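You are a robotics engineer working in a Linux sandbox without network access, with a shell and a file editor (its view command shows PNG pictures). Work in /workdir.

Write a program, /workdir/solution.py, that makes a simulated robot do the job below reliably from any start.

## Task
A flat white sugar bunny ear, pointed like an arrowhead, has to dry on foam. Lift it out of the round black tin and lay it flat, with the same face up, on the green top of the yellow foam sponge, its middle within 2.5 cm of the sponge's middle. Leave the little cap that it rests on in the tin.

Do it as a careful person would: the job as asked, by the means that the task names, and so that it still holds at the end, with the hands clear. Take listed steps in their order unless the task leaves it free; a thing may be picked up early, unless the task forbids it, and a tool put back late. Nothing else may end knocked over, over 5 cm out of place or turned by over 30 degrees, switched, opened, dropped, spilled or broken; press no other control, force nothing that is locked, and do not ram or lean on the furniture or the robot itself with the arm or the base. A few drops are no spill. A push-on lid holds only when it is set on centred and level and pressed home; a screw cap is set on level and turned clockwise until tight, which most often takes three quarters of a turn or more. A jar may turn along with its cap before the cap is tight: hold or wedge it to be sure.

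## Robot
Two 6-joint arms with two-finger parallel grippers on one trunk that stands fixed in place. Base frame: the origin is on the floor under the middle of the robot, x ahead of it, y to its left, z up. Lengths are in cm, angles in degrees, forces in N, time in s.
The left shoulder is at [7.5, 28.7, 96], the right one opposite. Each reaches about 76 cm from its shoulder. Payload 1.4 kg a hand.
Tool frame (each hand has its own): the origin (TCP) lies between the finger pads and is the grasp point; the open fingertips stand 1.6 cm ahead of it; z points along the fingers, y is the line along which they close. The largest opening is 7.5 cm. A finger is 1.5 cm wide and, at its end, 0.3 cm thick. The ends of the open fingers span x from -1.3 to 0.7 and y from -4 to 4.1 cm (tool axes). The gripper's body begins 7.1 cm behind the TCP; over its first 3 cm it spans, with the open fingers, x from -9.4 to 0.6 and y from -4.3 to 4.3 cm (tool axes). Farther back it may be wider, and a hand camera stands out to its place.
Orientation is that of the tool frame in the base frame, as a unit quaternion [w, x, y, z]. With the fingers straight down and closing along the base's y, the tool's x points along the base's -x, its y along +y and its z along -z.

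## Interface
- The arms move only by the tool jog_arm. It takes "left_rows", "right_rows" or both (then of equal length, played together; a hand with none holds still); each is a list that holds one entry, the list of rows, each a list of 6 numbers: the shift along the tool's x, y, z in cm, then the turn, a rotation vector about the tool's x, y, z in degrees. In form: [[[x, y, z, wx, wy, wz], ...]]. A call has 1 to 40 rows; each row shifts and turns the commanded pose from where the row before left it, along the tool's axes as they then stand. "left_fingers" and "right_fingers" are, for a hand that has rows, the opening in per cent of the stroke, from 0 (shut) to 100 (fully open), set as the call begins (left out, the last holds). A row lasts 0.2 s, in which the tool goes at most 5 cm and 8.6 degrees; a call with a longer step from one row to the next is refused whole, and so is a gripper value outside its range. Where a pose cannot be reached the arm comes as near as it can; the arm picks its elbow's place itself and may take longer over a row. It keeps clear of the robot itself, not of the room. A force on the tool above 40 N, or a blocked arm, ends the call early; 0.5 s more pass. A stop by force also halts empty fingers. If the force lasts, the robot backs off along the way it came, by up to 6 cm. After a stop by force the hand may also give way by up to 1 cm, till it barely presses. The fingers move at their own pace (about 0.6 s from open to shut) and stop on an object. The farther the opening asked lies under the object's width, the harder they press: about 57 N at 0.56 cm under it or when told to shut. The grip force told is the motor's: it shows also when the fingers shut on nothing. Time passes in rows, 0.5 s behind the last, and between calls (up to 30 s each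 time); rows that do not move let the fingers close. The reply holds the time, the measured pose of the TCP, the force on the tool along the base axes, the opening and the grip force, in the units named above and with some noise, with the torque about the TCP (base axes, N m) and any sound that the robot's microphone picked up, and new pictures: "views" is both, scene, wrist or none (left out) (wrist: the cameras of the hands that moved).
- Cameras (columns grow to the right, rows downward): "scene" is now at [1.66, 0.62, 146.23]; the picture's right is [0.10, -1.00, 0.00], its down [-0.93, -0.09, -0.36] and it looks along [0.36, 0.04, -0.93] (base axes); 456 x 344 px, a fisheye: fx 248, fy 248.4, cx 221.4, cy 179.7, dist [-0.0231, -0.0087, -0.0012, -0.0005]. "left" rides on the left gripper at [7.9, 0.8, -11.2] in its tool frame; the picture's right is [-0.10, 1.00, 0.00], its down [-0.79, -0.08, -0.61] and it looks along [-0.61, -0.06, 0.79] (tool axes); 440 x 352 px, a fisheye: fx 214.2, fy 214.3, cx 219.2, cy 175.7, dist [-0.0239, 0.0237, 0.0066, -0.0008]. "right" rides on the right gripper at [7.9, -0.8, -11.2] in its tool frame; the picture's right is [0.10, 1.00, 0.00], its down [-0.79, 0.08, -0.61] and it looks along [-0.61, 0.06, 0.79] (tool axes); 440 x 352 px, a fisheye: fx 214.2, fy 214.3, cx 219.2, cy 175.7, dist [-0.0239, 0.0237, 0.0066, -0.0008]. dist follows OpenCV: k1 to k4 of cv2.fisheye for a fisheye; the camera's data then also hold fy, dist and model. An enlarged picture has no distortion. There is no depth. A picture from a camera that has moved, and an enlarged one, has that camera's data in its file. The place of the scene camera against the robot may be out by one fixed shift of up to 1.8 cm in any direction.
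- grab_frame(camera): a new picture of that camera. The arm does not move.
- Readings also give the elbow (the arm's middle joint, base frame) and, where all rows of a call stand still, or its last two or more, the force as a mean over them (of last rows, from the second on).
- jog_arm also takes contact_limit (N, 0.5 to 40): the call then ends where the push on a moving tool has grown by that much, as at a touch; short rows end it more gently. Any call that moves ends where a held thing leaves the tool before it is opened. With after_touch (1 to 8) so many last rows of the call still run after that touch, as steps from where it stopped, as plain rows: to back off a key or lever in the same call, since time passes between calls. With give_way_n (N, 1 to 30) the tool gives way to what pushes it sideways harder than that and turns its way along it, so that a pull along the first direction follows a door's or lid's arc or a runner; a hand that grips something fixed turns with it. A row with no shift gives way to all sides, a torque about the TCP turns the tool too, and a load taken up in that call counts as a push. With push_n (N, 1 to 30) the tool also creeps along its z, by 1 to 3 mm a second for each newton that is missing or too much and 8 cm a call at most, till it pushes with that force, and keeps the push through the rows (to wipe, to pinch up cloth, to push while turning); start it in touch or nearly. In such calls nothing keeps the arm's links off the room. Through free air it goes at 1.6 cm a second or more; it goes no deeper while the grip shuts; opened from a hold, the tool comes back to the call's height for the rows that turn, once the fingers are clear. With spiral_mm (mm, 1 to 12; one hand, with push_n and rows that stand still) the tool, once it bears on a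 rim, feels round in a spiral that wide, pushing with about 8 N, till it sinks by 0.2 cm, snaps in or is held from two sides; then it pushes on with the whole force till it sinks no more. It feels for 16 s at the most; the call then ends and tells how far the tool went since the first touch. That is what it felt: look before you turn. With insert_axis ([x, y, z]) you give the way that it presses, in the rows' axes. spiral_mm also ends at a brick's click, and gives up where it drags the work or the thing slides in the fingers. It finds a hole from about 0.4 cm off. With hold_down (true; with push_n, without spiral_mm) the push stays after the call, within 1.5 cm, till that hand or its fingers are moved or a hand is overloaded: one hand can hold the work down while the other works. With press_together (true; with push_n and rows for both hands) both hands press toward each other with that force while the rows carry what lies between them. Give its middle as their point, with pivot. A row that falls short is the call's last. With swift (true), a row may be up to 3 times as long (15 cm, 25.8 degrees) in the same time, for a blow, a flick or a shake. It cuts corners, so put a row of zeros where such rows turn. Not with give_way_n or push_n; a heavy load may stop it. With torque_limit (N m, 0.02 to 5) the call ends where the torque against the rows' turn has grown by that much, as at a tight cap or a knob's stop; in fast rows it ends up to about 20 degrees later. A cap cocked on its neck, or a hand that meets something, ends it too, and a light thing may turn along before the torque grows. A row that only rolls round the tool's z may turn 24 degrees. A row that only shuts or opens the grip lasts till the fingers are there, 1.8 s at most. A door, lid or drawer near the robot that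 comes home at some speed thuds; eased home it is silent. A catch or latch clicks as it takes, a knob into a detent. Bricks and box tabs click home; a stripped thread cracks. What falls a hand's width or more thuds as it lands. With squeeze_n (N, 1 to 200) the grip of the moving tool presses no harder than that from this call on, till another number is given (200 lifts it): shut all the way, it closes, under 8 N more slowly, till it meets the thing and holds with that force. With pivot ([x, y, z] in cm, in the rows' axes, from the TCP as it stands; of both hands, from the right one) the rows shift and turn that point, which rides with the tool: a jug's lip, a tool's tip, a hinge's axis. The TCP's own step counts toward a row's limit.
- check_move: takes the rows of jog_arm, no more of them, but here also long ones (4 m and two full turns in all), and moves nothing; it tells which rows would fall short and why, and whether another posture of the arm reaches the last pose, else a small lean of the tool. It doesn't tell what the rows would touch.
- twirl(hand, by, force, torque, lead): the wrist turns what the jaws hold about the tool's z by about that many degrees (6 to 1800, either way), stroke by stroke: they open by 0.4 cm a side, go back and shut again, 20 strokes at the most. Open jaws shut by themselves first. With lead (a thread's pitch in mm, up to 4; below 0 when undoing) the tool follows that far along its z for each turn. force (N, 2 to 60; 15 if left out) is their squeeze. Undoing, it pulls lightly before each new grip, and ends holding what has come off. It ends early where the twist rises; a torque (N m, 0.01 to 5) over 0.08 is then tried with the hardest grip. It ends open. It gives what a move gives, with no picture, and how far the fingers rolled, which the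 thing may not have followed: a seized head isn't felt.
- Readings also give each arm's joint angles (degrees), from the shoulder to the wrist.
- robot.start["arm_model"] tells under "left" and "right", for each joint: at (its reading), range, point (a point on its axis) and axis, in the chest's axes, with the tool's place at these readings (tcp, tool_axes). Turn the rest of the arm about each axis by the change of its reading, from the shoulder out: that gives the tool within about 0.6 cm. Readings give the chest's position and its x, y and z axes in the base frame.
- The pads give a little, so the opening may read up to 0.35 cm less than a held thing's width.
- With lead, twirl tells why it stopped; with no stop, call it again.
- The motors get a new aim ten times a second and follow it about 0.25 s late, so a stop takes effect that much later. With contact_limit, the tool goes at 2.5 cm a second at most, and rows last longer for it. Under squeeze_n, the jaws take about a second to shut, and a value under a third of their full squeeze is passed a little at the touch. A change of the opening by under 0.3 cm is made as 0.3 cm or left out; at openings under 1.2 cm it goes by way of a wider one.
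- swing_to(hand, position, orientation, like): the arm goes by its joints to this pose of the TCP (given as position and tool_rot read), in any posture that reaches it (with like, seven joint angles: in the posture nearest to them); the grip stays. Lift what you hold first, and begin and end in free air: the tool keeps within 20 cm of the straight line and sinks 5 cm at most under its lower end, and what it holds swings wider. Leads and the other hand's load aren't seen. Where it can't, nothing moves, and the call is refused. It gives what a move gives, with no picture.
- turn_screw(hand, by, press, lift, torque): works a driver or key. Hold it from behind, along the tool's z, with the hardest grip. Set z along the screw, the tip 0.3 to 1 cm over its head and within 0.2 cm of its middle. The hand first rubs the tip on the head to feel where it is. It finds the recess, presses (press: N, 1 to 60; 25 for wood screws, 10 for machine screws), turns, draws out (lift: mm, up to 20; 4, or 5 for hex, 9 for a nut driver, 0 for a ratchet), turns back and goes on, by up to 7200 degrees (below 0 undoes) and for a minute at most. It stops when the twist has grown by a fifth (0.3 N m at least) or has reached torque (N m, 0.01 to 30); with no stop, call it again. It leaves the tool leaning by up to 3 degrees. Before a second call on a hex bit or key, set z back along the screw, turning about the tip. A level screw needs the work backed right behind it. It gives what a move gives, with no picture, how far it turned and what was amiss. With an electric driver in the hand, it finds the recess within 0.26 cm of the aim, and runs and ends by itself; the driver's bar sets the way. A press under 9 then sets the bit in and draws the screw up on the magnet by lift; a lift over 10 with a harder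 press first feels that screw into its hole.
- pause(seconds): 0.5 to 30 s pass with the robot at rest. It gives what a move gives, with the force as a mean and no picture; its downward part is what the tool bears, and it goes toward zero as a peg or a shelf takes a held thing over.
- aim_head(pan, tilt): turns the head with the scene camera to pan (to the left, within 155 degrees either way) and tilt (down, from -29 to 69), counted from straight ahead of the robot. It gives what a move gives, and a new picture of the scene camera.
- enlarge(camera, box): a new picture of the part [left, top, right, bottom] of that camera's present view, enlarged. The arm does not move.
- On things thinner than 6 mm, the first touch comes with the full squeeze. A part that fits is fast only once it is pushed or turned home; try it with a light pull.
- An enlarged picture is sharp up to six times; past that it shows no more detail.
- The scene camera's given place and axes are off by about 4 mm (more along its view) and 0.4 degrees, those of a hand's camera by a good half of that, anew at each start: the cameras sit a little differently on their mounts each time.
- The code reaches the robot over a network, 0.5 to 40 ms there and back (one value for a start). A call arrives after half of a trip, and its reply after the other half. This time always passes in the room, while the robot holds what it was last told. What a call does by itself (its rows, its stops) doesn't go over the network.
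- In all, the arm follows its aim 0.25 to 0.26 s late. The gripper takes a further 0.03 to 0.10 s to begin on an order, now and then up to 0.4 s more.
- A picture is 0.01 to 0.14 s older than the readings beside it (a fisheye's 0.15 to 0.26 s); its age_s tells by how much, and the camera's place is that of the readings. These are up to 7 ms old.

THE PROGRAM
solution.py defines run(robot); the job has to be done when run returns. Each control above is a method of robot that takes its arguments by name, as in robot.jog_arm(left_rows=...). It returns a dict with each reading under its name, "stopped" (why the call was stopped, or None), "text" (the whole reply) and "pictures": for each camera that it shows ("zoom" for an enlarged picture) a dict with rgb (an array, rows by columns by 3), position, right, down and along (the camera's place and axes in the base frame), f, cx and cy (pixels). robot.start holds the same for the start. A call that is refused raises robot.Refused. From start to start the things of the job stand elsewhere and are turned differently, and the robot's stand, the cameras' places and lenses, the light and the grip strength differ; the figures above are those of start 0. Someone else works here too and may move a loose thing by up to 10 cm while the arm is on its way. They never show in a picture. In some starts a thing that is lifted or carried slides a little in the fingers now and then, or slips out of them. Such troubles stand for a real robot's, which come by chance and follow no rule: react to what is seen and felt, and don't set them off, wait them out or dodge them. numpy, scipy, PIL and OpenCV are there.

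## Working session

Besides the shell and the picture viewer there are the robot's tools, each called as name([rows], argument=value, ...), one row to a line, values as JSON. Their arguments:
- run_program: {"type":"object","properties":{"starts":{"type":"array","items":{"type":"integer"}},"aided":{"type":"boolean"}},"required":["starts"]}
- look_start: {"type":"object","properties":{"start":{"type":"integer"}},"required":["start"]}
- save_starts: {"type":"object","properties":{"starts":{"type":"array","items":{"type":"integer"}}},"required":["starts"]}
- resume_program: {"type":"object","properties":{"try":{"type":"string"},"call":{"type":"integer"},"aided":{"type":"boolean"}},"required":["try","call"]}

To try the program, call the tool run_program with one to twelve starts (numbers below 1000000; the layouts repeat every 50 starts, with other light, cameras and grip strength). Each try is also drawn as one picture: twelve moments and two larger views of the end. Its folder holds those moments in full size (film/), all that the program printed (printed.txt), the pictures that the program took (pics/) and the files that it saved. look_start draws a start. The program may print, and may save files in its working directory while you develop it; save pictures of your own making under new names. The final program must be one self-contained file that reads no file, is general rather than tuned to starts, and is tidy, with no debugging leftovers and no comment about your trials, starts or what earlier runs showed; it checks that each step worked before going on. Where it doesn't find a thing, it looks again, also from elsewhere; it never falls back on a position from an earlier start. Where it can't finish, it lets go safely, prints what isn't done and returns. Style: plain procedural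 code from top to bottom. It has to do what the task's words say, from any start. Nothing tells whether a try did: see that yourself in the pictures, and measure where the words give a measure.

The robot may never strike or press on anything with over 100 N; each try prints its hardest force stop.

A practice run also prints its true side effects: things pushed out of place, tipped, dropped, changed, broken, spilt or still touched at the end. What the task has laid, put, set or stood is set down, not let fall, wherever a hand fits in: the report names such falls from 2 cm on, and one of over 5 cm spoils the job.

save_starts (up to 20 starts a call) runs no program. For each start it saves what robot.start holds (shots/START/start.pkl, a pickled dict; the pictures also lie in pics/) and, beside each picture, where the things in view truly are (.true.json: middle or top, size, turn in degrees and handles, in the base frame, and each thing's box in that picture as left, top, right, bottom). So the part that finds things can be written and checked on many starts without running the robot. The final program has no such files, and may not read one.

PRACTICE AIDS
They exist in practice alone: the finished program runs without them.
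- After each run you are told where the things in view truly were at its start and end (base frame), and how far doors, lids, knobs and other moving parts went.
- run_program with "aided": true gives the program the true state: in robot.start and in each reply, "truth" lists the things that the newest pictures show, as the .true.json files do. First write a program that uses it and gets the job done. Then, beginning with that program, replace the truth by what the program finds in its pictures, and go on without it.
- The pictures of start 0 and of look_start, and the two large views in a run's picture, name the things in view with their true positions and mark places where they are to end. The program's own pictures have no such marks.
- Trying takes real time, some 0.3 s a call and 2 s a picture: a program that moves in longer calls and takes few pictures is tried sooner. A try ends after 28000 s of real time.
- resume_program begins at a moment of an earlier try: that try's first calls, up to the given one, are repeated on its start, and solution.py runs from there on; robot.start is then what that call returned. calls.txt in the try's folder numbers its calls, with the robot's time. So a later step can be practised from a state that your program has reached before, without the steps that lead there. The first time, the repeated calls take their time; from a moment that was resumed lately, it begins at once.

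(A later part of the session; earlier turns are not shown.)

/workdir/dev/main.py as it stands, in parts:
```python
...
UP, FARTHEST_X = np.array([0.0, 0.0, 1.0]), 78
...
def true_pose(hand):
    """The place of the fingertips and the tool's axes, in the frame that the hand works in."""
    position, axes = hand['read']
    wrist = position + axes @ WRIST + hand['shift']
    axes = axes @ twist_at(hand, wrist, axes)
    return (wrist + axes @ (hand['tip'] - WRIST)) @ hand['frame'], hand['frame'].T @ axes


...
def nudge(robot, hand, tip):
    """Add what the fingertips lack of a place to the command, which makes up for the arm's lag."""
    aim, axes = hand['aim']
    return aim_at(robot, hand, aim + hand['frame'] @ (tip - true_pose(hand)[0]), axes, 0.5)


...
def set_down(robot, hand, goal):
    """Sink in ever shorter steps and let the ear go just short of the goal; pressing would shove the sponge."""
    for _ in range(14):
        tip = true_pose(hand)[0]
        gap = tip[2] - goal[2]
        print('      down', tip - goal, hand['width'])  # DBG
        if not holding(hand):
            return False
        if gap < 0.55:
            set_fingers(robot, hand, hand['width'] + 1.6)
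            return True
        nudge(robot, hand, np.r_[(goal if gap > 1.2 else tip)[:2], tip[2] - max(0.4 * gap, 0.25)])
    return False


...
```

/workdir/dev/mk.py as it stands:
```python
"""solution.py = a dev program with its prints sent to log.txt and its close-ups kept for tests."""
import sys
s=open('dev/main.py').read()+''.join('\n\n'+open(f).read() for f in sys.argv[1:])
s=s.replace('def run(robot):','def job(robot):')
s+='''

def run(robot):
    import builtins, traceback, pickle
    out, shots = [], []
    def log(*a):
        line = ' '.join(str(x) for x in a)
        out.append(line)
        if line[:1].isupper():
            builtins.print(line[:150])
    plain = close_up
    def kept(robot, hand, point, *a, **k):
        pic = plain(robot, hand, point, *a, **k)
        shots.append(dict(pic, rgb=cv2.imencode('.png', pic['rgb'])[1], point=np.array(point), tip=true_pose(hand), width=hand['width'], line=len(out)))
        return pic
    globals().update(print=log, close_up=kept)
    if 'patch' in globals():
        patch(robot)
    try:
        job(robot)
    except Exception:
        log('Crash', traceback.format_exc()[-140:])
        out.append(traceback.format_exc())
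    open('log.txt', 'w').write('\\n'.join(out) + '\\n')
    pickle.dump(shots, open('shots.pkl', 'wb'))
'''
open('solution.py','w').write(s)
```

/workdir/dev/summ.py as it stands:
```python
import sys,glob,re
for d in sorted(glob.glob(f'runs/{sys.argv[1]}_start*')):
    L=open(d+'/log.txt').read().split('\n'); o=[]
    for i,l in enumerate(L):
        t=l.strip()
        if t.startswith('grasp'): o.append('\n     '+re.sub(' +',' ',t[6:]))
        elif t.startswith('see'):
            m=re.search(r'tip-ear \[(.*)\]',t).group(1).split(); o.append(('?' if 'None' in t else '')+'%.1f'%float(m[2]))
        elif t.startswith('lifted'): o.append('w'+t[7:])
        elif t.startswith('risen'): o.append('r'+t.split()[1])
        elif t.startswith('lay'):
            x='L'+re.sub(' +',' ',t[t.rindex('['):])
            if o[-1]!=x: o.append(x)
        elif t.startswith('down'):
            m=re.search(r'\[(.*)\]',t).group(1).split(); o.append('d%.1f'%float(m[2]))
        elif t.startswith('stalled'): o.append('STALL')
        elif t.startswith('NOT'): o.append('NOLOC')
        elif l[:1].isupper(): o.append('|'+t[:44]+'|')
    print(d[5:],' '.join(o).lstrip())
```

run_program(starts=[408,422,424,401,403,405,410,413,415,417,420,428])

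```text
start 408: the program ran to its end; ended at 176 s after 134 calls; force stops 0; side effects: none; picture: runs/053_start408/film.png
truly, at the start (base frame, cm): sugar bunny ear middle [51.0, -2.5, 77.7], turned 0.0 degrees; sponge middle [53.5, 23.0, 77.6]; cake tin middle [51.0, -2.5, 79.7], turned -90.0 degrees; lid middle [51.0, -2.5, 76.9], turned -90.0 degrees
truly, at the end (base frame, cm): sugar bunny ear middle [52.6, 23.1, 79.4], turned 156.0 degrees; sponge middle [53.2, 23.1, 77.6]
truly, parts that move: golden syrup bottle flip lid turns from 0 (shut) to 150 (open) degrees: -0 at the start, -0 to -0 on the way, -0 at the end
Dropped at 0.41 [52.53 12.8  86.36]
The fingers did not close on the ear alone.
Done: the ear lies pink face up on the sponge, 0.5 cm from its middle.

start 422: the program ran to its end; ended at 285 s after 195 calls; force stops 0; side effects: none; picture: runs/053_start422/film.png
truly, at the start (base frame, cm): sugar bunny ear middle [51.0, -14.1, 77.7], turned 0.0 degrees; sponge middle [48.9, 14.8, 77.6]; cake tin middle [51.0, -14.1, 79.7], turned -90.0 degrees; lid middle [51.0, -14.1, 76.9], turned -90.0 degrees
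truly, at the end (base frame, cm): sugar bunny ear middle [48.5, 14.9, 79.4], turned 41.0 degrees; sponge middle [48.8, 15.1, 77.6]
truly, parts that move: golden syrup bottle flip lid turns from 0 (shut) to 150 (open) degrees: -0 at the start, -0 to -0 on the way, -0 at the end
Dropped at 0.52 [50.68  4.76 87.21]
The ear is not where it was seen.
The left hand stopped early: stopped in row 5 (left hand): the held thing left the tool; the commanded pose is now the measured one
The ear is not where it was seen.
The ear is not where it was seen.
Done: the ear lies pink face up on the sponge, 0.2 cm from its middle.

start 424: the program ran to its end; ended at 126 s after 67 calls; force stops 0; side effects: ear on the floor; ear was dropped, not set down; picture: runs/053_start424/film.png
truly, at the start (base frame, cm): sugar bunny ear middle [51.0, -7.1, 77.7], turned 0.0 degrees; sponge middle [52.4, 13.2, 77.6]; cake tin middle [51.0, -7.1, 79.7], turned -90.0 degrees
truly, at the end (base frame, cm): sugar bunny ear middle [34.6, -0.5, 0.2], turned -65.0 degrees; sponge middle [52.4, 13.2, 77.6]
truly, parts that move: golden syrup bottle flip lid turns from 0 (shut) to 150 (open) degrees: -0 at the start, -0 to -0 on the way, -0 at the end
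Dropped at 0.7 [53.43 10.88 87.44]
The left hand stopped early: out of reach
Not done: the ear, the tin or the sponge could not be found.

start 401: the program ran to its end; ended at 208 s after 138 calls; force stops 0; side effects: ear was dropped, not set down; picture: runs/053_start401/film.png
truly, at the start (base frame, cm): sugar bunny ear middle [46.0, -14.2, 77.7], turned 0.0 degrees; sponge middle [47.8, 19.2, 77.6]; cake tin middle [46.0, -14.2, 79.7], turned -90.0 degrees; lid middle [46.0, -14.2, 76.9], turned -90.0 degrees; tub lid middle [66.5, 9.3, 76.4], turned -90.0 degrees
truly, at the end (base frame, cm): sugar bunny ear middle [47.6, 19.3, 79.4], turned -15.0 degrees; sponge middle [47.6, 18.6, 77.6]; cake tin middle [46.0, -14.2, 79.7], turned -90.0 degrees
truly, parts that move: golden syrup bottle flip lid turns from 0 (shut) to 150 (open) degrees: -0 at the start, -0 to -0 on the way, -0 at the end
Dropped at 0.76 [47.45 12.87 85.52]
The pink face does not show on the other side.
The left hand stopped early: stopped in row 11 (left hand): the held thing left the tool; the commanded pose is now the measured one
Done: the ear lies pink face up on the sponge, 0.6 cm from its middle.

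start 403: the program ran to its end; ended at 291 s after 226 calls; force stops 0; side effects: none; picture: runs/053_start403/film.png
truly, at the start (base frame, cm): sugar bunny ear middle [51.0, -16.9, 77.7], turned 0.0 degrees; sponge middle [51.3, 2.6, 77.6]; cake tin middle [51.0, -16.9, 79.7], turned -90.0 degrees; ramekin middle [67.5, -14.4, 78.3], turned -90.0 degrees
truly, at the end (base frame, cm): sugar bunny ear middle [50.8, 3.4, 79.4], turned -30.0 degrees; sponge middle [51.1, 3.4, 77.6]; cake tin middle [50.9, -17.1, 79.7], turned -90.0 degrees
truly, parts that move: golden syrup bottle flip lid turns from 0 (shut) to 150 (open) degrees: -0 at the start, -0 to -0 on the way, -0 at the end
Dropped at 0.63 [50.6  -0.63 87.25]
The fingers did not close on the ear alone.
The right hand stopped early: stopped in row 8 (right hand): the held thing left the tool; the commanded pose is now the measured one
The right hand stopped early: stopped in row 7 (right hand): the held thing left the tool; the commanded pose is now the measured one
The left hand stopped early: stopped in row 6 (left hand): the held thing left the tool; the commanded pose is now the measured one
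Done: the ear lies pink face up on the sponge, 0.1 cm from its middle.

start 405: the program ran to its end; ended at 260 s after 191 calls; force stops 0; side effects: none; picture: runs/053_start405/film.png
truly, at the start (base frame, cm): sugar bunny ear middle [55.5, -12.0, 77.7], turned 0.0 degrees; sponge middle [50.3, 22.9, 77.6]
truly, at the end (base frame, cm): sugar bunny ear middle [50.0, 23.1, 79.4], turned 130.0 degrees; sponge middle [50.3, 22.9, 77.6]
truly, parts that move: golden syrup bottle flip lid turns from 0 (shut) to 150 (open) degrees: -0 at the start, -0 to -0 on the way, -0 at the end; turntable platter turns from 0 (shut) to 360 (open) degrees: 0 at the start, 0 to 0 on the way, 0 at the end
Dropped at 0.18 [53.19 -2.44 86.68]
The fingers did not close on the ear alone.
The right hand stopped early: stopped in row 7 (right hand): the held thing left the tool; the commanded pose is now the measured one
Done: the ear lies pink face up on the sponge, 0.3 cm from its middle.

start 410: the program ran to its end; ended at 117 s after 91 calls; force stops 0; side effects: none; picture: runs/053_start410/film.png
truly, at the start (base frame, cm): sugar bunny ear middle [51.0, -12.1, 77.7], turned 0.0 degrees; sponge middle [47.8, 10.8, 77.6]; cake tin middle [51.0, -12.1, 79.7], turned -90.0 degrees; lid middle [51.0, -12.1, 76.9], turned -90.0 degrees; ramekin middle [67.5, -9.6, 78.3], turned -90.0 degrees
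truly, at the end (base frame, cm): sugar bunny ear middle [47.6, 10.9, 79.4], turned 153.0 degrees; sponge middle [47.8, 10.8, 77.6]
truly, parts that move: golden syrup bottle flip lid turns from 0 (shut) to 150 (open) degrees: -0 at the start, -0 to -0 on the way, -0 at the end
Dropped at 0.55 [47.58  4.21 85.91]
Done: the ear lies pink face up on the sponge, 0.2 cm from its middle.

start 413: the program ran to its end; ended at 119 s after 86 calls; force stops 0; side effects: ear was dropped, not set down; picture: runs/053_start413/film.png
truly, at the start (base frame, cm): sugar bunny ear middle [51.0, -12.5, 77.7], turned 0.0 degrees; sponge middle [53.7, 3.6, 77.6]; cake tin middle [51.0, -12.5, 79.7], turned -90.0 degrees; ramekin middle [67.5, -10.0, 78.3], turned -90.0 degrees
truly, at the end (base frame, cm): sugar bunny ear middle [53.4, 3.6, 79.4], turned -35.0 degrees; sponge middle [53.6, 3.9, 77.6]
truly, parts that move: golden syrup bottle flip lid turns from 0 (shut) to 150 (open) degrees: -0 at the start, -0 to -0 on the way, -0 at the end
Dropped at 0.85 [53.59  2.81 87.51]
Done: the ear lies pink face up on the sponge, 0.3 cm from its middle.

start 415: the program ran to its end; ended at 151 s after 118 calls; force stops 0; side effects: none; picture: runs/053_start415/film.png
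truly, at the start (base frame, cm): sugar bunny ear middle [51.0, -23.6, 77.7], turned 0.0 degrees; sponge middle [55.3, 2.7, 77.6]; cake tin middle [51.0, -23.6, 79.7], turned -90.0 degrees
truly, at the end (base frame, cm): sugar bunny ear middle [55.3, 2.9, 79.4], turned 36.0 degrees; sponge middle [55.3, 2.7, 77.6]; cake tin middle [51.1, -23.6, 79.7], turned -90.0 degrees; lid middle [50.5, -23.6, 76.9], turned -91.0 degrees
truly, parts that move: golden syrup bottle flip lid turns from 0 (shut) to 150 (open) degrees: -0 at the start, -0 to -0 on the way, -0 at the end
Dropped at 0.19 [ 51.58 -15.33  86.68]
The right hand stopped early: stopped in row 7 (right hand): the held thing left the tool; the commanded pose is now the measured one
Done: the ear lies pink face up on the sponge, 0.4 cm from its middle.

start 417: the program ran to its end; ended at 267 s after 180 calls; force stops 0; side effects: none; picture: runs/053_start417/film.png
truly, at the start (base frame, cm): sugar bunny ear middle [45.2, -7.0, 77.7], turned 0.0 degrees; sponge middle [50.4, 27.9, 77.6]; cake tin middle [45.2, -7.0, 79.7], turned -90.0 degrees; lid middle [45.2, -7.0, 76.9], turned -90.0 degrees; tub lid middle [65.7, 16.5, 76.4], turned -90.0 degrees
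truly, at the end (base frame, cm): sugar bunny ear middle [49.7, 27.2, 79.4], turned -51.0 degrees; sponge middle [50.3, 27.8, 77.6]
truly, parts that move: golden syrup bottle flip lid turns from 0 (shut) to 150 (open) degrees: -0 at the start, -0 to -0 on the way, -0 at the end
Dropped at 0.07 [44.4  -0.31 86.18]
The fingers did not close on the ear alone.
The fingers did not close on the ear alone.
Done: the ear lies pink face up on the sponge, 0.7 cm from its middle.

start 420: the program ran to its end; ended at 162 s after 131 calls; force stops 0; side effects: none; picture: runs/053_start420/film.png
truly, at the start (base frame, cm): sponge middle [54.7, 14.7, 77.6]; cake tin middle [56.0, -17.3, 79.7], turned -90.0 degrees
truly, at the end (base frame, cm): sugar bunny ear middle [54.3, 14.8, 79.4], turned -18.0 degrees; sponge middle [54.7, 14.7, 77.6]
truly, parts that move: golden syrup bottle flip lid turns from 0 (shut) to 150 (open) degrees: -0 at the start, -0 to -0 on the way, -0 at the end
Dropped at 0.38 [54.22 -1.27 85.83]
The fingers did not close on the ear alone.
Done: the ear lies pink face up on the sponge, 0.2 cm from its middle.

start 428: the program ran to its end; ended at 164 s after 113 calls; force stops 0; side effects: none; picture: runs/053_start428/film.png
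truly, at the start (base frame, cm): sugar bunny ear middle [51.0, -23.5, 77.7], turned 0.0 degrees; sponge middle [57.1, 5.5, 77.6]; cake tin middle [51.0, -23.5, 79.7], turned -90.0 degrees
truly, at the end (base frame, cm): sugar bunny ear middle [56.9, 5.2, 79.4], turned 67.0 degrees; sponge middle [57.1, 5.5, 77.6]; cake tin middle [51.0, -23.5, 79.7], turned -90.0 degrees; lid middle [50.4, -23.5, 76.9], turned -91.0 degrees
truly, parts that move: golden syrup bottle flip lid turns from 0 (shut) to 150 (open) degrees: -0 at the start, -0 to -0 on the way, -0 at the end; turntable platter turns from 0 (shut) to 360 (open) degrees: 0 at the start, 0 to 0 on the way, 0 at the end
Dropped at 0.75 [57.72  1.5  87.6 ]
Done: the ear lies pink face up on the sponge, 0.2 cm from its middle.
```

```bash
cd /workdir; python dev/summ.py 053 | cut -c1-330
```

```text
053_start401 NOLOC 
     right 2.57 [90. 22.5 0. ] slack 9.5 0.8 -0.1 -0.7 -0.7 w3.41 r3.41 |Dropped at 0.76 [47.45 12.87 85.52]| 
     left 3.07 [ 0. 12.5 0. ] slack 11.1 ?1.4 ?0.5 ?0.1 ?0.1 ?0.0 STALL STALL STALL ?0.0 w2.09 r2.07 9.2 |The pink face does not show on the other sid| L[-14.73 14. ] |The left hand stopped early: stopped in row | 
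     left 0.09 [ 0. 10. 0.] slack 14.2 1.3 0.5 -0.1 -0.0 w2.07 r2.07 L[-14.73 11. ] d3.2 d1.9 d1.1 d0.7 d0.4 |Done: the ear lies pink face up on the spong|
053_start403 right 1.21 [90. 20. 0.] slack 7.3 0.9 -0.5 -0.7 -0.9 w3.4 r3.4 |Dropped at 0.63 [50.6  -0.63 87.25]| 
     left 38.12 [254. 37.5 0. ] slack 4.8 ?1.5 ?0.6 ?0.1 ?0.1 ?0.0 |The fingers did not close on the ear alone.| ?1.8 ?1.1 ?0.6 ?0.4 ?0.3 ?0.2 ?0.2 ?0.1 |The right hand stopped early: stopped in row| w0.0 r0.0 ?1.5 ?0.7 ?0.4 ?0.1 ?0.0 w2.05 |The right hand stopped early: stopped in row| r1.01 
     left 4.86 [15. 7.5 0. ] slack 4.0 1.3 0.7 0.2 0.2 0.2 0.2 |The left hand stopped early: stopped in row | w0.0 r0.0 
     left 4.65 [0. 2.5 0. ] slack 3.7 1.6 0.2 0.1 0.1 0.1 0.1 w2.07 r2.07 L[-30.64 14. ] d2.8 d1.9 d1.5 d-0.2 |Done: the ear lies pink face up on the spong|
053_start405 right 5.5 [90. 25. -5.] slack 3.2 1.0 -0.1 -0.6 -0.8 w3.39 r3.39 |Dropped at 0.18 [53.19 -2.44 86.68]| 
     right 10.04 [270. -7.5 0. ] slack 1.5 ?1.6 ?1.1 ?0.8 ?0.4 ?0.2 ?0.1 |The fingers did not close on the ear alone.| 
     right 23.95 [15. 25. 0.] slack 1.4 ?1.5 ?0.9 ?0.5 ?0.1 ?-0.1 ?-0.1 w2.04 r2.04 |The right hand stopped early: stopped in row| 
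     left 10.99 [-15. 42.5 0. ] slack 7.4 ?1.3 ?0.3 ?0.0 ?0.0 ?-0.0 ?-0.0 w2.06 r2.06 7.3 4.4 2.4 0.8 -0.2 -0.8 -0.8 L[50.34 56. ] d3.1 d1.7 d0.8 d0.5 |Done: the ear lies pink face up on the spong|
053_start408 left 1.85 [270. 20. 5.] slack 2.3 1.1 0.0 -0.8 -0.8 w3.38 r3.38 |Dropped at 0.41 [52.53 12.8  86.36]| 
     left 7.57 [180. 12.5 0. ] slack 2.6 2.9 2.7 2.8 2.7 2.7 STALL STALL STALL STALL STALL 2.6 |The fingers did not close on the ear alone.| 
     left 6.47 [195. 10. 0.] slack 2.4 2.1 1.1 0.7 0.7 0.7 0.7 0.6 STALL STALL STALL STALL STALL 0.1 w2.03 r2.03 L[-8.1 14. ] d3.0 d1.5 d1.3 d0.8 d0.5 |Done: the ear lies pink face up on the spong|
053_start410 right 1.62 [90. 22.5 0. ] slack 6.3 0.9 -0.2 -0.7 -0.8 w3.41 r3.41 |Dropped at 0.55 [47.58  4.21 85.91]| 
     left 5.17 [180. 32.5 0. ] slack 7.6 1.3 0.5 0.2 0.2 0.2 0.1 w2.05 r2.05 L[-24.99 32. ] d3.0 d1.9 d1.2 d0.7 d0.4 |Done: the ear lies pink face up on the spong|
053_start413 right 1.91 [90. 20. 0.] slack 6.5 0.8 0.0 -0.7 -1.0 w3.4 r3.4 |Dropped at 0.85 [53.59  2.81 87.51]| 
     left 5.47 [ 0. 30. 0.] slack 6.2 1.3 0.4 0.0 -0.0 w2.06 r2.06 L[-30.28 32. ] d3.5 d2.0 d1.2 d0.7 d0.3 |Done: the ear lies pink face up on the spong|
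053_start415 right 1.35 [90. 20. 0.] slack 8.2 1.1 0.5 -0.0 -0.6 -0.8 w3.41 r3.41 |Dropped at 0.19 [ 51.58 -15.33  86.68]| 
     right 9.88 [-30. -5. 0.] slack 7.0 1.6 0.6 0.2 0.2 0.2 ?0.2 |The right hand stopped early: stopped in row| w0.0 r0.0 
     right 8.67 [ 0. -10. 0.] slack 6.6 1.7 0.8 0.3 ?0.3 w2.07 r2.07 L[34.06 26. ] L[34.06 29. ] d3.3 d2.1 d1.2 d0.8 d0.6 d0.3 |Done: the ear lies pink face up on the spong|
053_start417 left 1.53 [270. 22.5 0. ] slack 2.9 0.7 -0.1 -0.6 -0.8 w3.4 r3.4 |Dropped at 0.07 [44.4  -0.31 86.18]| 
     left 6.89 [ 0. -5. 0.] slack 2.6 ?1.1 ?0.7 ?0.3 ?0.3 ?0.3 ?0.2 |The fingers did not close on the ear alone.| 
     right 46.64 [150. 30. 0.] slack 10.5 ?1.6 ?0.5 ?-0.2 ?-0.2 |The fingers did not close on the ear alone.| 
     left 77.62 [165. 45. 0.] slack 6.1 ?1.3 ?0.3 ?-0.2 ?-0.2 w2.11 r2.11 7.4 4.4 2.3 0.9 -0.1 -0.7 -0.8 L[51.76 59. ] d3.0 d2.1 d0.1 |Done: the ear lies pink face up on the spong|
053_start420 NOLOC 
     right 3.16 [90. 22.5 0. ] slack 3.5 0.9 0.2 -0.0 -0.5 -0.7 -0.8 w3.41 r3.41 |Dropped at 0.38 [54.22 -1.27 85.83]| 
     left 15.02 [45. 37.5 0. ] slack 3.0 1.5 0.4 0.1 0.2 0.1 0.1 |The fingers did not close on the ear alone.| 
     left 4.85 [ 0. 30. 0.] slack 1.9 1.0 1.1 0.8 0.1 0.3 0.2 0.2 0.1 w2.08 r2.08 L[-17.15 29. ] d3.1 d2.0 d1.2 d0.8 d0.3 |Done: the ear lies pink face up on the spong|
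053_start422 right 2.53 [90. 25. -5.] slack 7.8 0.8 -0.0 -0.6 -0.8 w3.39 r3.39 |Dropped at 0.52 [50.68  4.76 87.21]| 
     left 9.01 [82. -5. 0.] slack 1.6 |The ear is not where it was seen.| 
     left 0.92 [ 0. 15. 0.] slack 7.8 1.7 1.2 0.5 0.1 0.0 w2.06 r2.06 L[-19.1 17. ] |The left hand stopped early: stopped in row | 
     left 12.63 [294. -5. 0.] slack 3.5 |The ear is not where it was seen.| 
     left 12.57 [294. -5. 0.] slack 3.5 |The ear is not where it was seen.| 
     left 12.63 [294. -5. 0.] slack 3.5 1.4 2.2 2.1 2.2 2.2 2.8 w2.97 r2.97 L[-19.1 8. ] d3.2 d2.0 d1.2 d0.8 d0.4 
     left 0.31 [ 0. 12.5 0. ] slack 7.5 |Done: the ear lies pink face up on the spong|
053_start424 right 2.27 [90. 25. 0.] slack 6.7 1.0 0.5 -0.1 -0.6 -0.8 w3.39 r3.39 |Dropped at 0.7 [53.43 10.88 87.44]| |The left hand stopped early: out of reach| |Not done: the ear, the tin or the sponge cou|
053_start428 right 1.61 [270. 20. 0.] slack 5.2 0.8 -0.2 -0.7 -0.9 w3.4 r3.4 |Dropped at 0.75 [57.72  1.5  87.6 ]| 
     right 2.82 [180. 12.5 0. ] slack 3.2 ?1.0 ?0.6 ?-0.1 ?-0.1 w2.08 r2.08 7.5 4.5 2.5 0.9 -0.2 ?-0.6 -3.7 L[-25.59 32. ] d3.3 d1.9 d1.1 d0.8 d0.4 |Done: the ear lies pink face up on the spong|
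```

```bash
cd /workdir; cut -c1-170 runs/053_start424/log.txt | grep -v "tin score\|cap area" | tail -40; cat runs/053_start413/printed.txt | head; ls runs/053_start413
```

```text
      tips right 0 68 [ 0.58 -0.12  1.99]
      located right 52 [ 2.27 -0.08  0.07] [-1.83  2.85 -2.77] tip [52.94 -8.86 89.18]
   approach 89.0 [52.24 -6.18 77.44  6.28  0.    0.  ] 1.0
      pink 0.25
   grasp right 2.27 [90. 25.  0.] slack 6.7
   approach 88.0 [52.21 -6.32 77.65  6.28  0.    0.  ] 1.0
      pink 0.32
   approach 83.5 [52.23 -6.17 77.39  6.28  0.    0.  ] 1.0
      pink 0.21
   approach 80.5 [52.25 -6.38 77.58  6.28  0.    0.  ] 1.0
      pink 0.33
      see [52.19 -6.22 77.42  6.27  0.01  0.01] 1.0 w 4.8 tip-ear [ 0.12 -0.66  0.99]
      see [52.23 -6.22 77.44  6.27  0.01  0.01] 1.0 w 4.8 tip-ear [ 0.09 -0.52  0.47]
      see [52.18 -6.19 77.44  6.26  0.01  0.01] 1.0 w 4.8 tip-ear [-0.07 -0.42 -0.13]
      see [52.18 -6.21 77.42  6.26  0.01  0.01] 1.0 w 4.8 tip-ear [-0.03 -0.4  -0.58]
      see [52.13 -6.28 77.46  6.25  0.01  0.01] 1.0 w 3.39 tip-ear [ 0.   -0.35 -0.81]
   lifted 3.39
   risen 3.39 [52.02 -6.74 86.19]
Dropped at 0.7 [53.43 10.88 87.44]
      ear scores [0.43 0.53 0.38 0.49 0.75 0.  ]
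   scene tin [52.16 -6.44 83.5 ] sponge [53.58 13.87 79.2   1.16] ear None None
      ear scores [0.   0.46 0.   0.46 0.47 0.21]
   scene tin [51.92 -6.2  83.5 ] sponge [53.31 14.03 79.2   1.16] ear None None
      ear scores [0.32 0.42 0.   0.42 0.38 0.39]
   scene tin [52.16 -6.68 83.5 ] sponge [53.83 13.62 79.2   1.17] ear None None
      located left 183 [ 0.98  0.47 -0.1 ] [ 0.01 -2.97  2.86] tip [27.27 46.12 99.69]
      located left 310 [1.13 0.63 0.29] [-0.16 -2.22  2.66] tip [56.46 -0.64 92.66]
      ear scores [0.   0.32]
      located left 269 [0.35 0.26 0.02] [-0.35 -2.71  2.06] tip [ 46.28 -12.41  90.49]
      ear scores [0.  0.4]
The left hand stopped early: out of reach
       ['t: 97.3', 'left hand out of reach, approached as far as the arm can: row 6 (row 6: joint 6 at its end (1 is at the shoulder); short by 1.5 cm and 7.0 degrees)', 
      located left 373 [0.27 0.09 0.14] [ 0.01 -3.    2.21] tip [58.52  3.69 92.58]
      ear scores [0 0]
      located right 109 [1.79 1.01 0.04] [-3.14  2.53 -3.41] tip [ 26.72 -45.16 100.44]
      located right 96 [ 2.68 -0.18 -0.47] [-1.63  3.88 -5.27] tip [49.18 -3.24 90.75]
      ear scores [0 0]
      located right 278 [ 2.15 -0.03 -0.14] [-1.42  2.87 -4.2 ] tip [ 55.73 -13.05  92.11]
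      ear scores [0.   0.35]
Not done: the ear, the tin or the sponge could not be found.
Dropped at 0.85 [53.59  2.81 87.51]
Done: the ear lies pink face up on the sponge, 0.3 cm from its middle.
calls.txt
film
film.png
log.txt
pics
printed.txt
shots.pkl
solution.py
```

```bash
cd /workdir; python dev/mk.py
```

```text
(no output)
```

run_program(starts=[504,505,506,507,512,517,519,520,523,526,509,514])

```text
start 504: the program ran to its end; ended at 68 s after 52 calls; force stops 0; side effects: none; picture: runs/054_start504/film.png
truly, at the start (base frame, cm): sugar bunny ear middle [56.0, -16.9, 77.7], turned 0.0 degrees; sponge middle [58.5, 0.0, 77.6]; cake tin middle [56.0, -16.9, 79.7], turned -90.0 degrees
truly, at the end (base frame, cm): sugar bunny ear middle [57.8, -0.2, 79.4], turned -61.0 degrees; sponge middle [58.5, 0.0, 77.6]
truly, parts that move: golden syrup bottle flip lid turns from 0 (shut) to 150 (open) degrees: -0 at the start, -0 to -0 on the way, -0 at the end
Done: the ear lies pink face up on the sponge, 0.4 cm from its middle.

start 505: the program ran to its end; ended at 68 s after 52 calls; force stops 0; side effects: none; picture: runs/054_start505/film.png
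truly, at the start (base frame, cm): sugar bunny ear middle [55.5, -12.0, 77.7], turned 0.0 degrees; sponge middle [50.3, 22.9, 77.6]; cake tin middle [55.5, -12.0, 79.7], turned -90.0 degrees
truly, at the end (base frame, cm): sugar bunny ear middle [50.2, 23.1, 79.4], turned -35.0 degrees; sponge middle [50.3, 22.9, 77.6]
truly, parts that move: golden syrup bottle flip lid turns from 0 (shut) to 150 (open) degrees: -0 at the start, -0 to -0 on the way, -0 at the end
Done: the ear lies pink face up on the sponge, 0.2 cm from its middle.

start 506: the program ran to its end; ended at 67 s after 51 calls; force stops 0; side effects: none; picture: runs/054_start506/film.png
truly, at the start (base frame, cm): sponge middle [57.0, 14.3, 77.6]; cake tin middle [56.0, -14.0, 79.7], turned -90.0 degrees
truly, at the end (base frame, cm): sugar bunny ear middle [56.9, 14.3, 79.4], turned -45.0 degrees; sponge middle [56.9, 14.2, 77.6]
truly, parts that move: golden syrup bottle flip lid turns from 0 (shut) to 150 (open) degrees: -0 at the start, -0 to -0 on the way, -0 at the end
Done: the ear lies pink face up on the sponge, 0.5 cm from its middle.

start 507: the program ran to its end; ended at 70 s after 54 calls; force stops 0; side effects: none; picture: runs/054_start507/film.png
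truly, at the start (base frame, cm): sugar bunny ear middle [51.0, -12.9, 77.7], turned 0.0 degrees; sponge middle [59.5, 20.4, 77.6]; cake tin middle [51.0, -12.9, 79.7], turned -90.0 degrees; lid middle [51.0, -12.9, 76.9], turned -90.0 degrees
truly, at the end (base frame, cm): sugar bunny ear middle [58.9, 20.3, 79.4], turned 78.0 degrees; sponge middle [59.5, 20.4, 77.6]
truly, parts that move: golden syrup bottle flip lid turns from 0 (shut) to 150 (open) degrees: -0 at the start, -0 to -0 on the way, -0 at the end
Done: the ear lies pink face up on the sponge, 0.3 cm from its middle.

start 512: the program ran to its end; ended at 67 s after 48 calls; force stops 0; side effects: none; picture: runs/054_start512/film.png
truly, at the start (base frame, cm): sugar bunny ear middle [50.4, -12.0, 77.7], turned 0.0 degrees; sponge middle [51.9, 22.1, 77.6]; cake tin middle [50.4, -12.0, 79.7], turned -90.0 degrees; lid middle [50.4, -12.0, 76.9], turned -90.0 degrees
truly, at the end (base frame, cm): sugar bunny ear middle [51.7, 22.1, 79.4], turned -40.0 degrees; sponge middle [51.9, 22.1, 77.6]
truly, parts that move: golden syrup bottle flip lid turns from 0 (shut) to 150 (open) degrees: -0 at the start, -0 to -0 on the way, -0 at the end
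Done: the ear lies pink face up on the sponge, 0.1 cm from its middle.

start 517: the program ran to its end; ended at 71 s after 50 calls; force stops 0; side effects: none; picture: runs/054_start517/film.png
truly, at the start (base frame, cm): sugar bunny ear middle [45.2, -7.0, 77.7], turned 0.0 degrees; sponge middle [50.4, 27.9, 77.6]; cake tin middle [45.2, -7.0, 79.7], turned -90.0 degrees; lid middle [45.2, -7.0, 76.9], turned -90.0 degrees; tub lid middle [65.7, 16.5, 76.4], turned -90.0 degrees
truly, at the end (base frame, cm): sugar bunny ear middle [50.3, 28.0, 79.4], turned 86.0 degrees; sponge middle [50.4, 27.9, 77.6]
truly, parts that move: golden syrup bottle flip lid turns from 0 (shut) to 150 (open) degrees: -0 at the start, -0 to -0 on the way, -0 at the end
Done: the ear lies pink face up on the sponge, 0.1 cm from its middle.

start 519: the program ran to its end; ended at 70 s after 51 calls; force stops 0; side effects: none; picture: runs/054_start519/film.png
truly, at the start (base frame, cm): sponge middle [47.9, 21.7, 77.6]; cake tin middle [51.0, -14.6, 79.7], turned -90.0 degrees
truly, at the end (base frame, cm): sugar bunny ear middle [47.8, 21.6, 79.4], turned -36.0 degrees; sponge middle [47.9, 21.7, 77.6]; cake tin middle [51.0, -14.6, 79.7], turned -90.0 degrees
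truly, parts that move: golden syrup bottle flip lid turns from 0 (shut) to 150 (open) degrees: -0 at the start, -0 to -0 on the way, -0 at the end
Done: the ear lies pink face up on the sponge, 0.1 cm from its middle.

start 520: the program ran to its end; ended at 66 s after 49 calls; force stops 0; side effects: none; picture: runs/054_start520/film.png
truly, at the start (base frame, cm): sugar bunny ear middle [56.0, -17.3, 77.7], turned 0.0 degrees; sponge middle [54.7, 14.7, 77.6]; cake tin middle [56.0, -17.3, 79.7], turned -90.0 degrees
truly, at the end (base frame, cm): sugar bunny ear middle [54.5, 14.6, 79.4], turned -46.0 degrees; sponge middle [54.7, 14.7, 77.6]
truly, parts that move: golden syrup bottle flip lid turns from 0 (shut) to 150 (open) degrees: -0 at the start, -0 to -0 on the way, -0 at the end
Done: the ear lies pink face up on the sponge, 0.1 cm from its middle.

start 523: the program ran to its end; ended at 72 s after 52 calls; force stops 0; side effects: none; picture: runs/054_start523/film.png
truly, at the start (base frame, cm): sugar bunny ear middle [51.0, -4.1, 77.7], turned 0.0 degrees; sponge middle [58.4, 12.4, 77.6]; cake tin middle [51.0, -4.1, 79.7], turned -90.0 degrees; ramekin middle [67.5, -1.6, 78.3], turned -90.0 degrees
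truly, at the end (base frame, cm): sugar bunny ear middle [58.0, 12.4, 79.4], turned 70.0 degrees; sponge middle [58.4, 12.4, 77.6]
truly, parts that move: golden syrup bottle flip lid turns from 0 (shut) to 150 (open) degrees: -0 at the start, -0 to -0 on the way, -0 at the end
Done: the ear lies pink face up on the sponge, 0.2 cm from its middle.

start 526: the program ran to its end; ended at 65 s after 50 calls; force stops 0; side effects: none; picture: runs/054_start526/film.png
truly, at the start (base frame, cm): sugar bunny ear middle [56.0, -8.8, 77.7], turned 0.0 degrees; sponge middle [60.7, 9.9, 77.6]; cake tin middle [56.0, -8.8, 79.7], turned -90.0 degrees
truly, at the end (base frame, cm): sugar bunny ear middle [60.3, 9.9, 79.4], turned -66.0 degrees; sponge middle [60.7, 9.9, 77.6]
truly, parts that move: golden syrup bottle flip lid turns from 0 (shut) to 150 (open) degrees: -0 at the start, -0 to -0 on the way, -0 at the end
Done: the ear lies pink face up on the sponge, 0.1 cm from its middle.

start 509: the program ran to its end; ended at 69 s after 50 calls; force stops 0; side effects: none; picture: runs/054_start509/film.png
truly, at the start (base frame, cm): sugar bunny ear middle [46.4, -7.0, 77.7], turned 0.0 degrees; sponge middle [45.7, 27.3, 77.6]; cake tin middle [46.4, -7.0, 79.7], turned -90.0 degrees; lid middle [46.4, -7.0, 76.9], turned -90.0 degrees; tub lid middle [66.9, 16.5, 76.4], turned -90.0 degrees
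truly, at the end (base frame, cm): sugar bunny ear middle [45.1, 27.1, 79.4], turned 86.0 degrees; sponge middle [45.7, 27.3, 77.6]
truly, parts that move: golden syrup bottle flip lid turns from 0 (shut) to 150 (open) degrees: -0 at the start, -0 to -0 on the way, -0 at the end
Done: the ear lies pink face up on the sponge, 0.4 cm from its middle.

start 514: the program ran to its end; ended at 70 s after 54 calls; force stops 0; side effects: none; picture: runs/054_start514/film.png
truly, at the start (base frame, cm): sugar bunny ear middle [51.0, -7.6, 77.7], turned 0.0 degrees; sponge middle [52.4, 20.0, 77.6]; cake tin middle [51.0, -7.6, 79.7], turned -90.0 degrees
truly, at the end (base frame, cm): sugar bunny ear middle [52.1, 19.9, 79.4], turned 78.0 degrees; sponge middle [52.4, 20.0, 77.6]
truly, parts that move: golden syrup bottle flip lid turns from 0 (shut) to 150 (open) degrees: -0 at the start, -0 to -0 on the way, -0 at the end
Done: the ear lies pink face up on the sponge, 0.2 cm from its middle.
```

```bash
cd /workdir; python dev/summ.py 054 | cut -c1-260
```

```text
054_start504 right 2.85 [90. 22.5 0. ] slack 2.3 0.2 0.4 0.1 -0.3 -1.1 -1.1 w3.42 r3.42 L[29.47 32. ] d3.2 d1.8 d0.1 |Done: the ear lies pink face up on the spong|
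054_start505 right 5.5 [90. 22.5 -5. ] slack 2.8 0.9 0.4 -0.0 -0.6 -0.9 w3.39 r3.39 L[50.86 56. ] d2.6 d2.0 d1.2 d1.1 d0.5 |Done: the ear lies pink face up on the spong|
054_start506 right 4.2 [90. 25. -5.] slack 4.0 0.9 -0.1 -0.5 -0.8 w3.38 r3.38 L[41.48 47. ] L[41.48 50. ] d3.3 d1.6 d0.9 d1.0 d0.8 d0.5 |Done: the ear lies pink face up on the spong|
054_start507 left 8.83 [270. 30. 10.] slack 1.6 0.9 ?-0.5 ?-0.5 ?-0.3 ?-0.5 ?-0.7 w3.35 r3.35 L[-11.57 32. ] d3.3 d1.9 d1.0 d0.7 d0.5 |Done: the ear lies pink face up on the spong|
054_start509 left 1.84 [270. 20. 5.] slack 2.5 0.7 -0.1 -0.6 -0.8 w3.38 r3.38 L[-4.24 20. ] d3.1 d1.9 d1.1 d0.7 d0.4 |Done: the ear lies pink face up on the spong|
054_start512 right 3.76 [90. 22.5 0. ] slack 8.2 0.9 -0.1 -0.6 -0.9 w3.4 r3.4 L[48.79 53. ] L[48.79 50. ] d2.8 d2.0 d0.1 |Done: the ear lies pink face up on the spong|
054_start514 left 3.31 [270. 22.5 10. ] slack 2.2 0.9 -0.6 -0.1 0.4 -0.5 -0.6 w3.36 r3.36 L[-12.33 23. ] d3.0 d1.9 d1.1 d0.7 d0.3 |Done: the ear lies pink face up on the spong|
054_start517 left 1.56 [270. 22.5 0. ] slack 2.8 1.1 -0.1 -0.7 -1.0 w3.43 r3.43 L[-4.5 23. ] d3.1 d1.8 d1.2 d0.6 d0.4 |Done: the ear lies pink face up on the spong|
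054_start519 right 2.47 [90. 22.5 0. ] slack 7.9 0.9 -0.1 -0.7 -0.7 w3.41 r3.41 L[52.13 44. ] d3.4 d1.8 d1.2 d0.8 d0.7 d0.3 |Done: the ear lies pink face up on the spong|
054_start520 right 3.11 [90. 25. -5.] slack 6.1 0.9 -0.1 -0.6 -0.8 w3.43 r3.43 L[42.76 44. ] d3.5 d1.7 d1.2 d0.3 |Done: the ear lies pink face up on the spong|
054_start523 left 2.16 [270. 20. 5.] slack 2.5 0.8 0.6 0.1 -0.5 -0.8 w3.38 r3.38 L[-19.3 26. ] d3.2 d2.0 d1.2 d0.9 d0.5 |Done: the ear lies pink face up on the spong|
054_start526 right 7.1 [ 90. 22.5 -10. ] slack 2.5 0.9 -0.2 -0.5 -0.6 w3.38 r3.38 L[20.75 56. ] d3.1 d1.8 d1.5 d1.1 d0.4 |Done: the ear lies pink face up on the spong|
```

View /workdir/runs/054_start505/film.png

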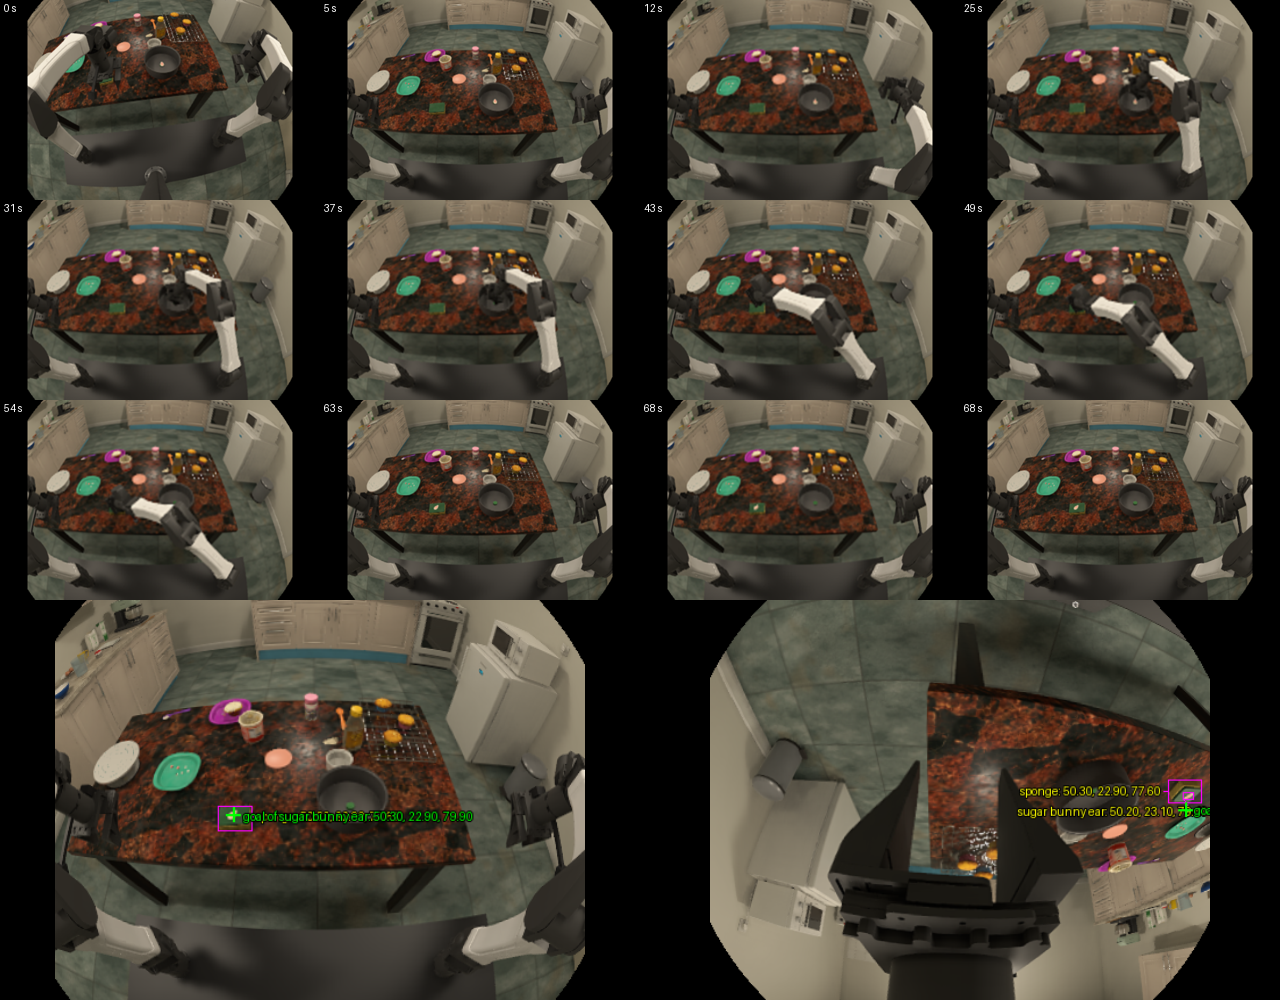

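```bash
cd /workdir; for d in runs/054_*; do echo -n "${d:9} "; grep "down" $d/log.txt | sed 's/ *down //; s/\] .*/]/' | tr -s ' ' | tr '\n' ' '; echo; done; for d in runs/053_start403 runs/053_start417; do echo -n "${d:9} "; grep "down" $d/log.txt | sed 's/ *down //; s/\] .*/]/' | tr -s ' ' | tr '\n' ' '; echo; done
```

```text
start504 [-0.8 -0.83 3.16] [0.31 0.28 1.8 ] [-0.36 -0.09 0.05] 
start505 [-0.48 -1.04 2.65] [0.35 0.18 2.04] [-0.03 0.04 1.25] [0.05 0.07 1.1 ] [-0.03 0.08 0.53] 
start506 [-0.55 -0.15 3.33] [-0.24 -0.09 1.55] [0.09 0.14 0.92] [0.21 0.21 0.97] [0.31 0.28 0.84] [0.31 0.28 0.45] 
start507 [ 0.11 -0.05 3.32] [ 0.08 -0.05 1.88] [-0.01 0.01 1.02] [ 0.06 -0.03 0.68] [-0.05 -0.01 0.46] 
start509 [ 0.11 -0.15 3.1 ] [0.11 0.06 1.9 ] [-0.01 0.04 1.08] [-0.04 0.03 0.66] [-0.09 0.04 0.43] 
start512 [-0.62 -0.98 2.79] [0.29 0.23 2. ] [-0.1 -0.05 0.05] 
start514 [ 0.12 -0.39 3.05] [ 0.21 -0.02 1.95] [-0.1 0.04 1.06] [-0.05 0.05 0.7 ] [-0.13 0.04 0.28] 
start517 [0.19 0.08 3.11] [0.08 0.06 1.84] [0.01 0.02 1.19] [-0.04 -0.01 0.59] [ 0.02 -0. 0.42] 
start519 [-0.36 -0.73 3.43] [-0.02 -0.02 1.78] [-0.03 -0.05 1.17] [0.01 0.06 0.75] [0.01 0.1 0.67] [-0.04 0.07 0.3 ] 
start520 [-0.55 -0.04 3.46] [-0.05 0.22 1.7 ] [0.13 0.13 1.23] [ 0.02 -0.17 0.31] 
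start523 [-0.08 -0.09 3.21] [ 0.14 -0.04 2.02] [-0.01 -0.02 1.18] [ 0.06 -0.03 0.9 ] [ 0.03 -0.02 0.46] 
start526 [-0.99 -0.64 3.07] [0.13 0.14 1.82] [0.15 0.07 1.54] [-0. 0.03 1.08] [-0.05 -0.03 0.44] 
start403 [-0.49 0.26 2.84] [ 0.1 -0.05 1.92] [ 0.42 -0.27 1.5 ] [-0.18 0.09 -0.16] 
start417 [-0.71 -0.98 3.02] [0.33 0.15 2.14] [-0.04 -0.13 0.15] 
```

```bash
cd /workdir; python - <<'E'
s=open('dev/main.py').read()
def rep(a,b):
    global s
    assert s.count(a)==1,(s.count(a),a)
    s=s.replace(a,b)
rep('''    for _ in range(14):
        tip = true_pose(hand)[0]
        gap = tip[2] - goal[2]
''','''    nudge(robot, hand, np.r_[goal[:2], min(goal[2] + 2, true_pose(hand)[0][2])])
    for _ in range(14):
        tip = true_pose(hand)[0]
        gap = tip[2] - goal[2]
''')
rep('''        nudge(robot, hand, np.r_[(goal if gap > 1.2 else tip)[:2], tip[2] - max(0.4 * gap, 0.25)])
''','''        nudge(robot, hand, tip - max(0.4 * gap, 0.25) * UP)
''')
open('dev/main.py','w').write(s)
E
python dev/mk.py; grep -v '# DBG' dev/main.py | awk 'length>120 {print FILENAME": "NR": "length}'; grep -v '# DBG' dev/main.py | wc -l; python -m pyflakes dev/main.py 2>&1 | head
```

```text
-: 300: 122
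-: 896: 122
1026
python3.13: No module named pyflakes
```

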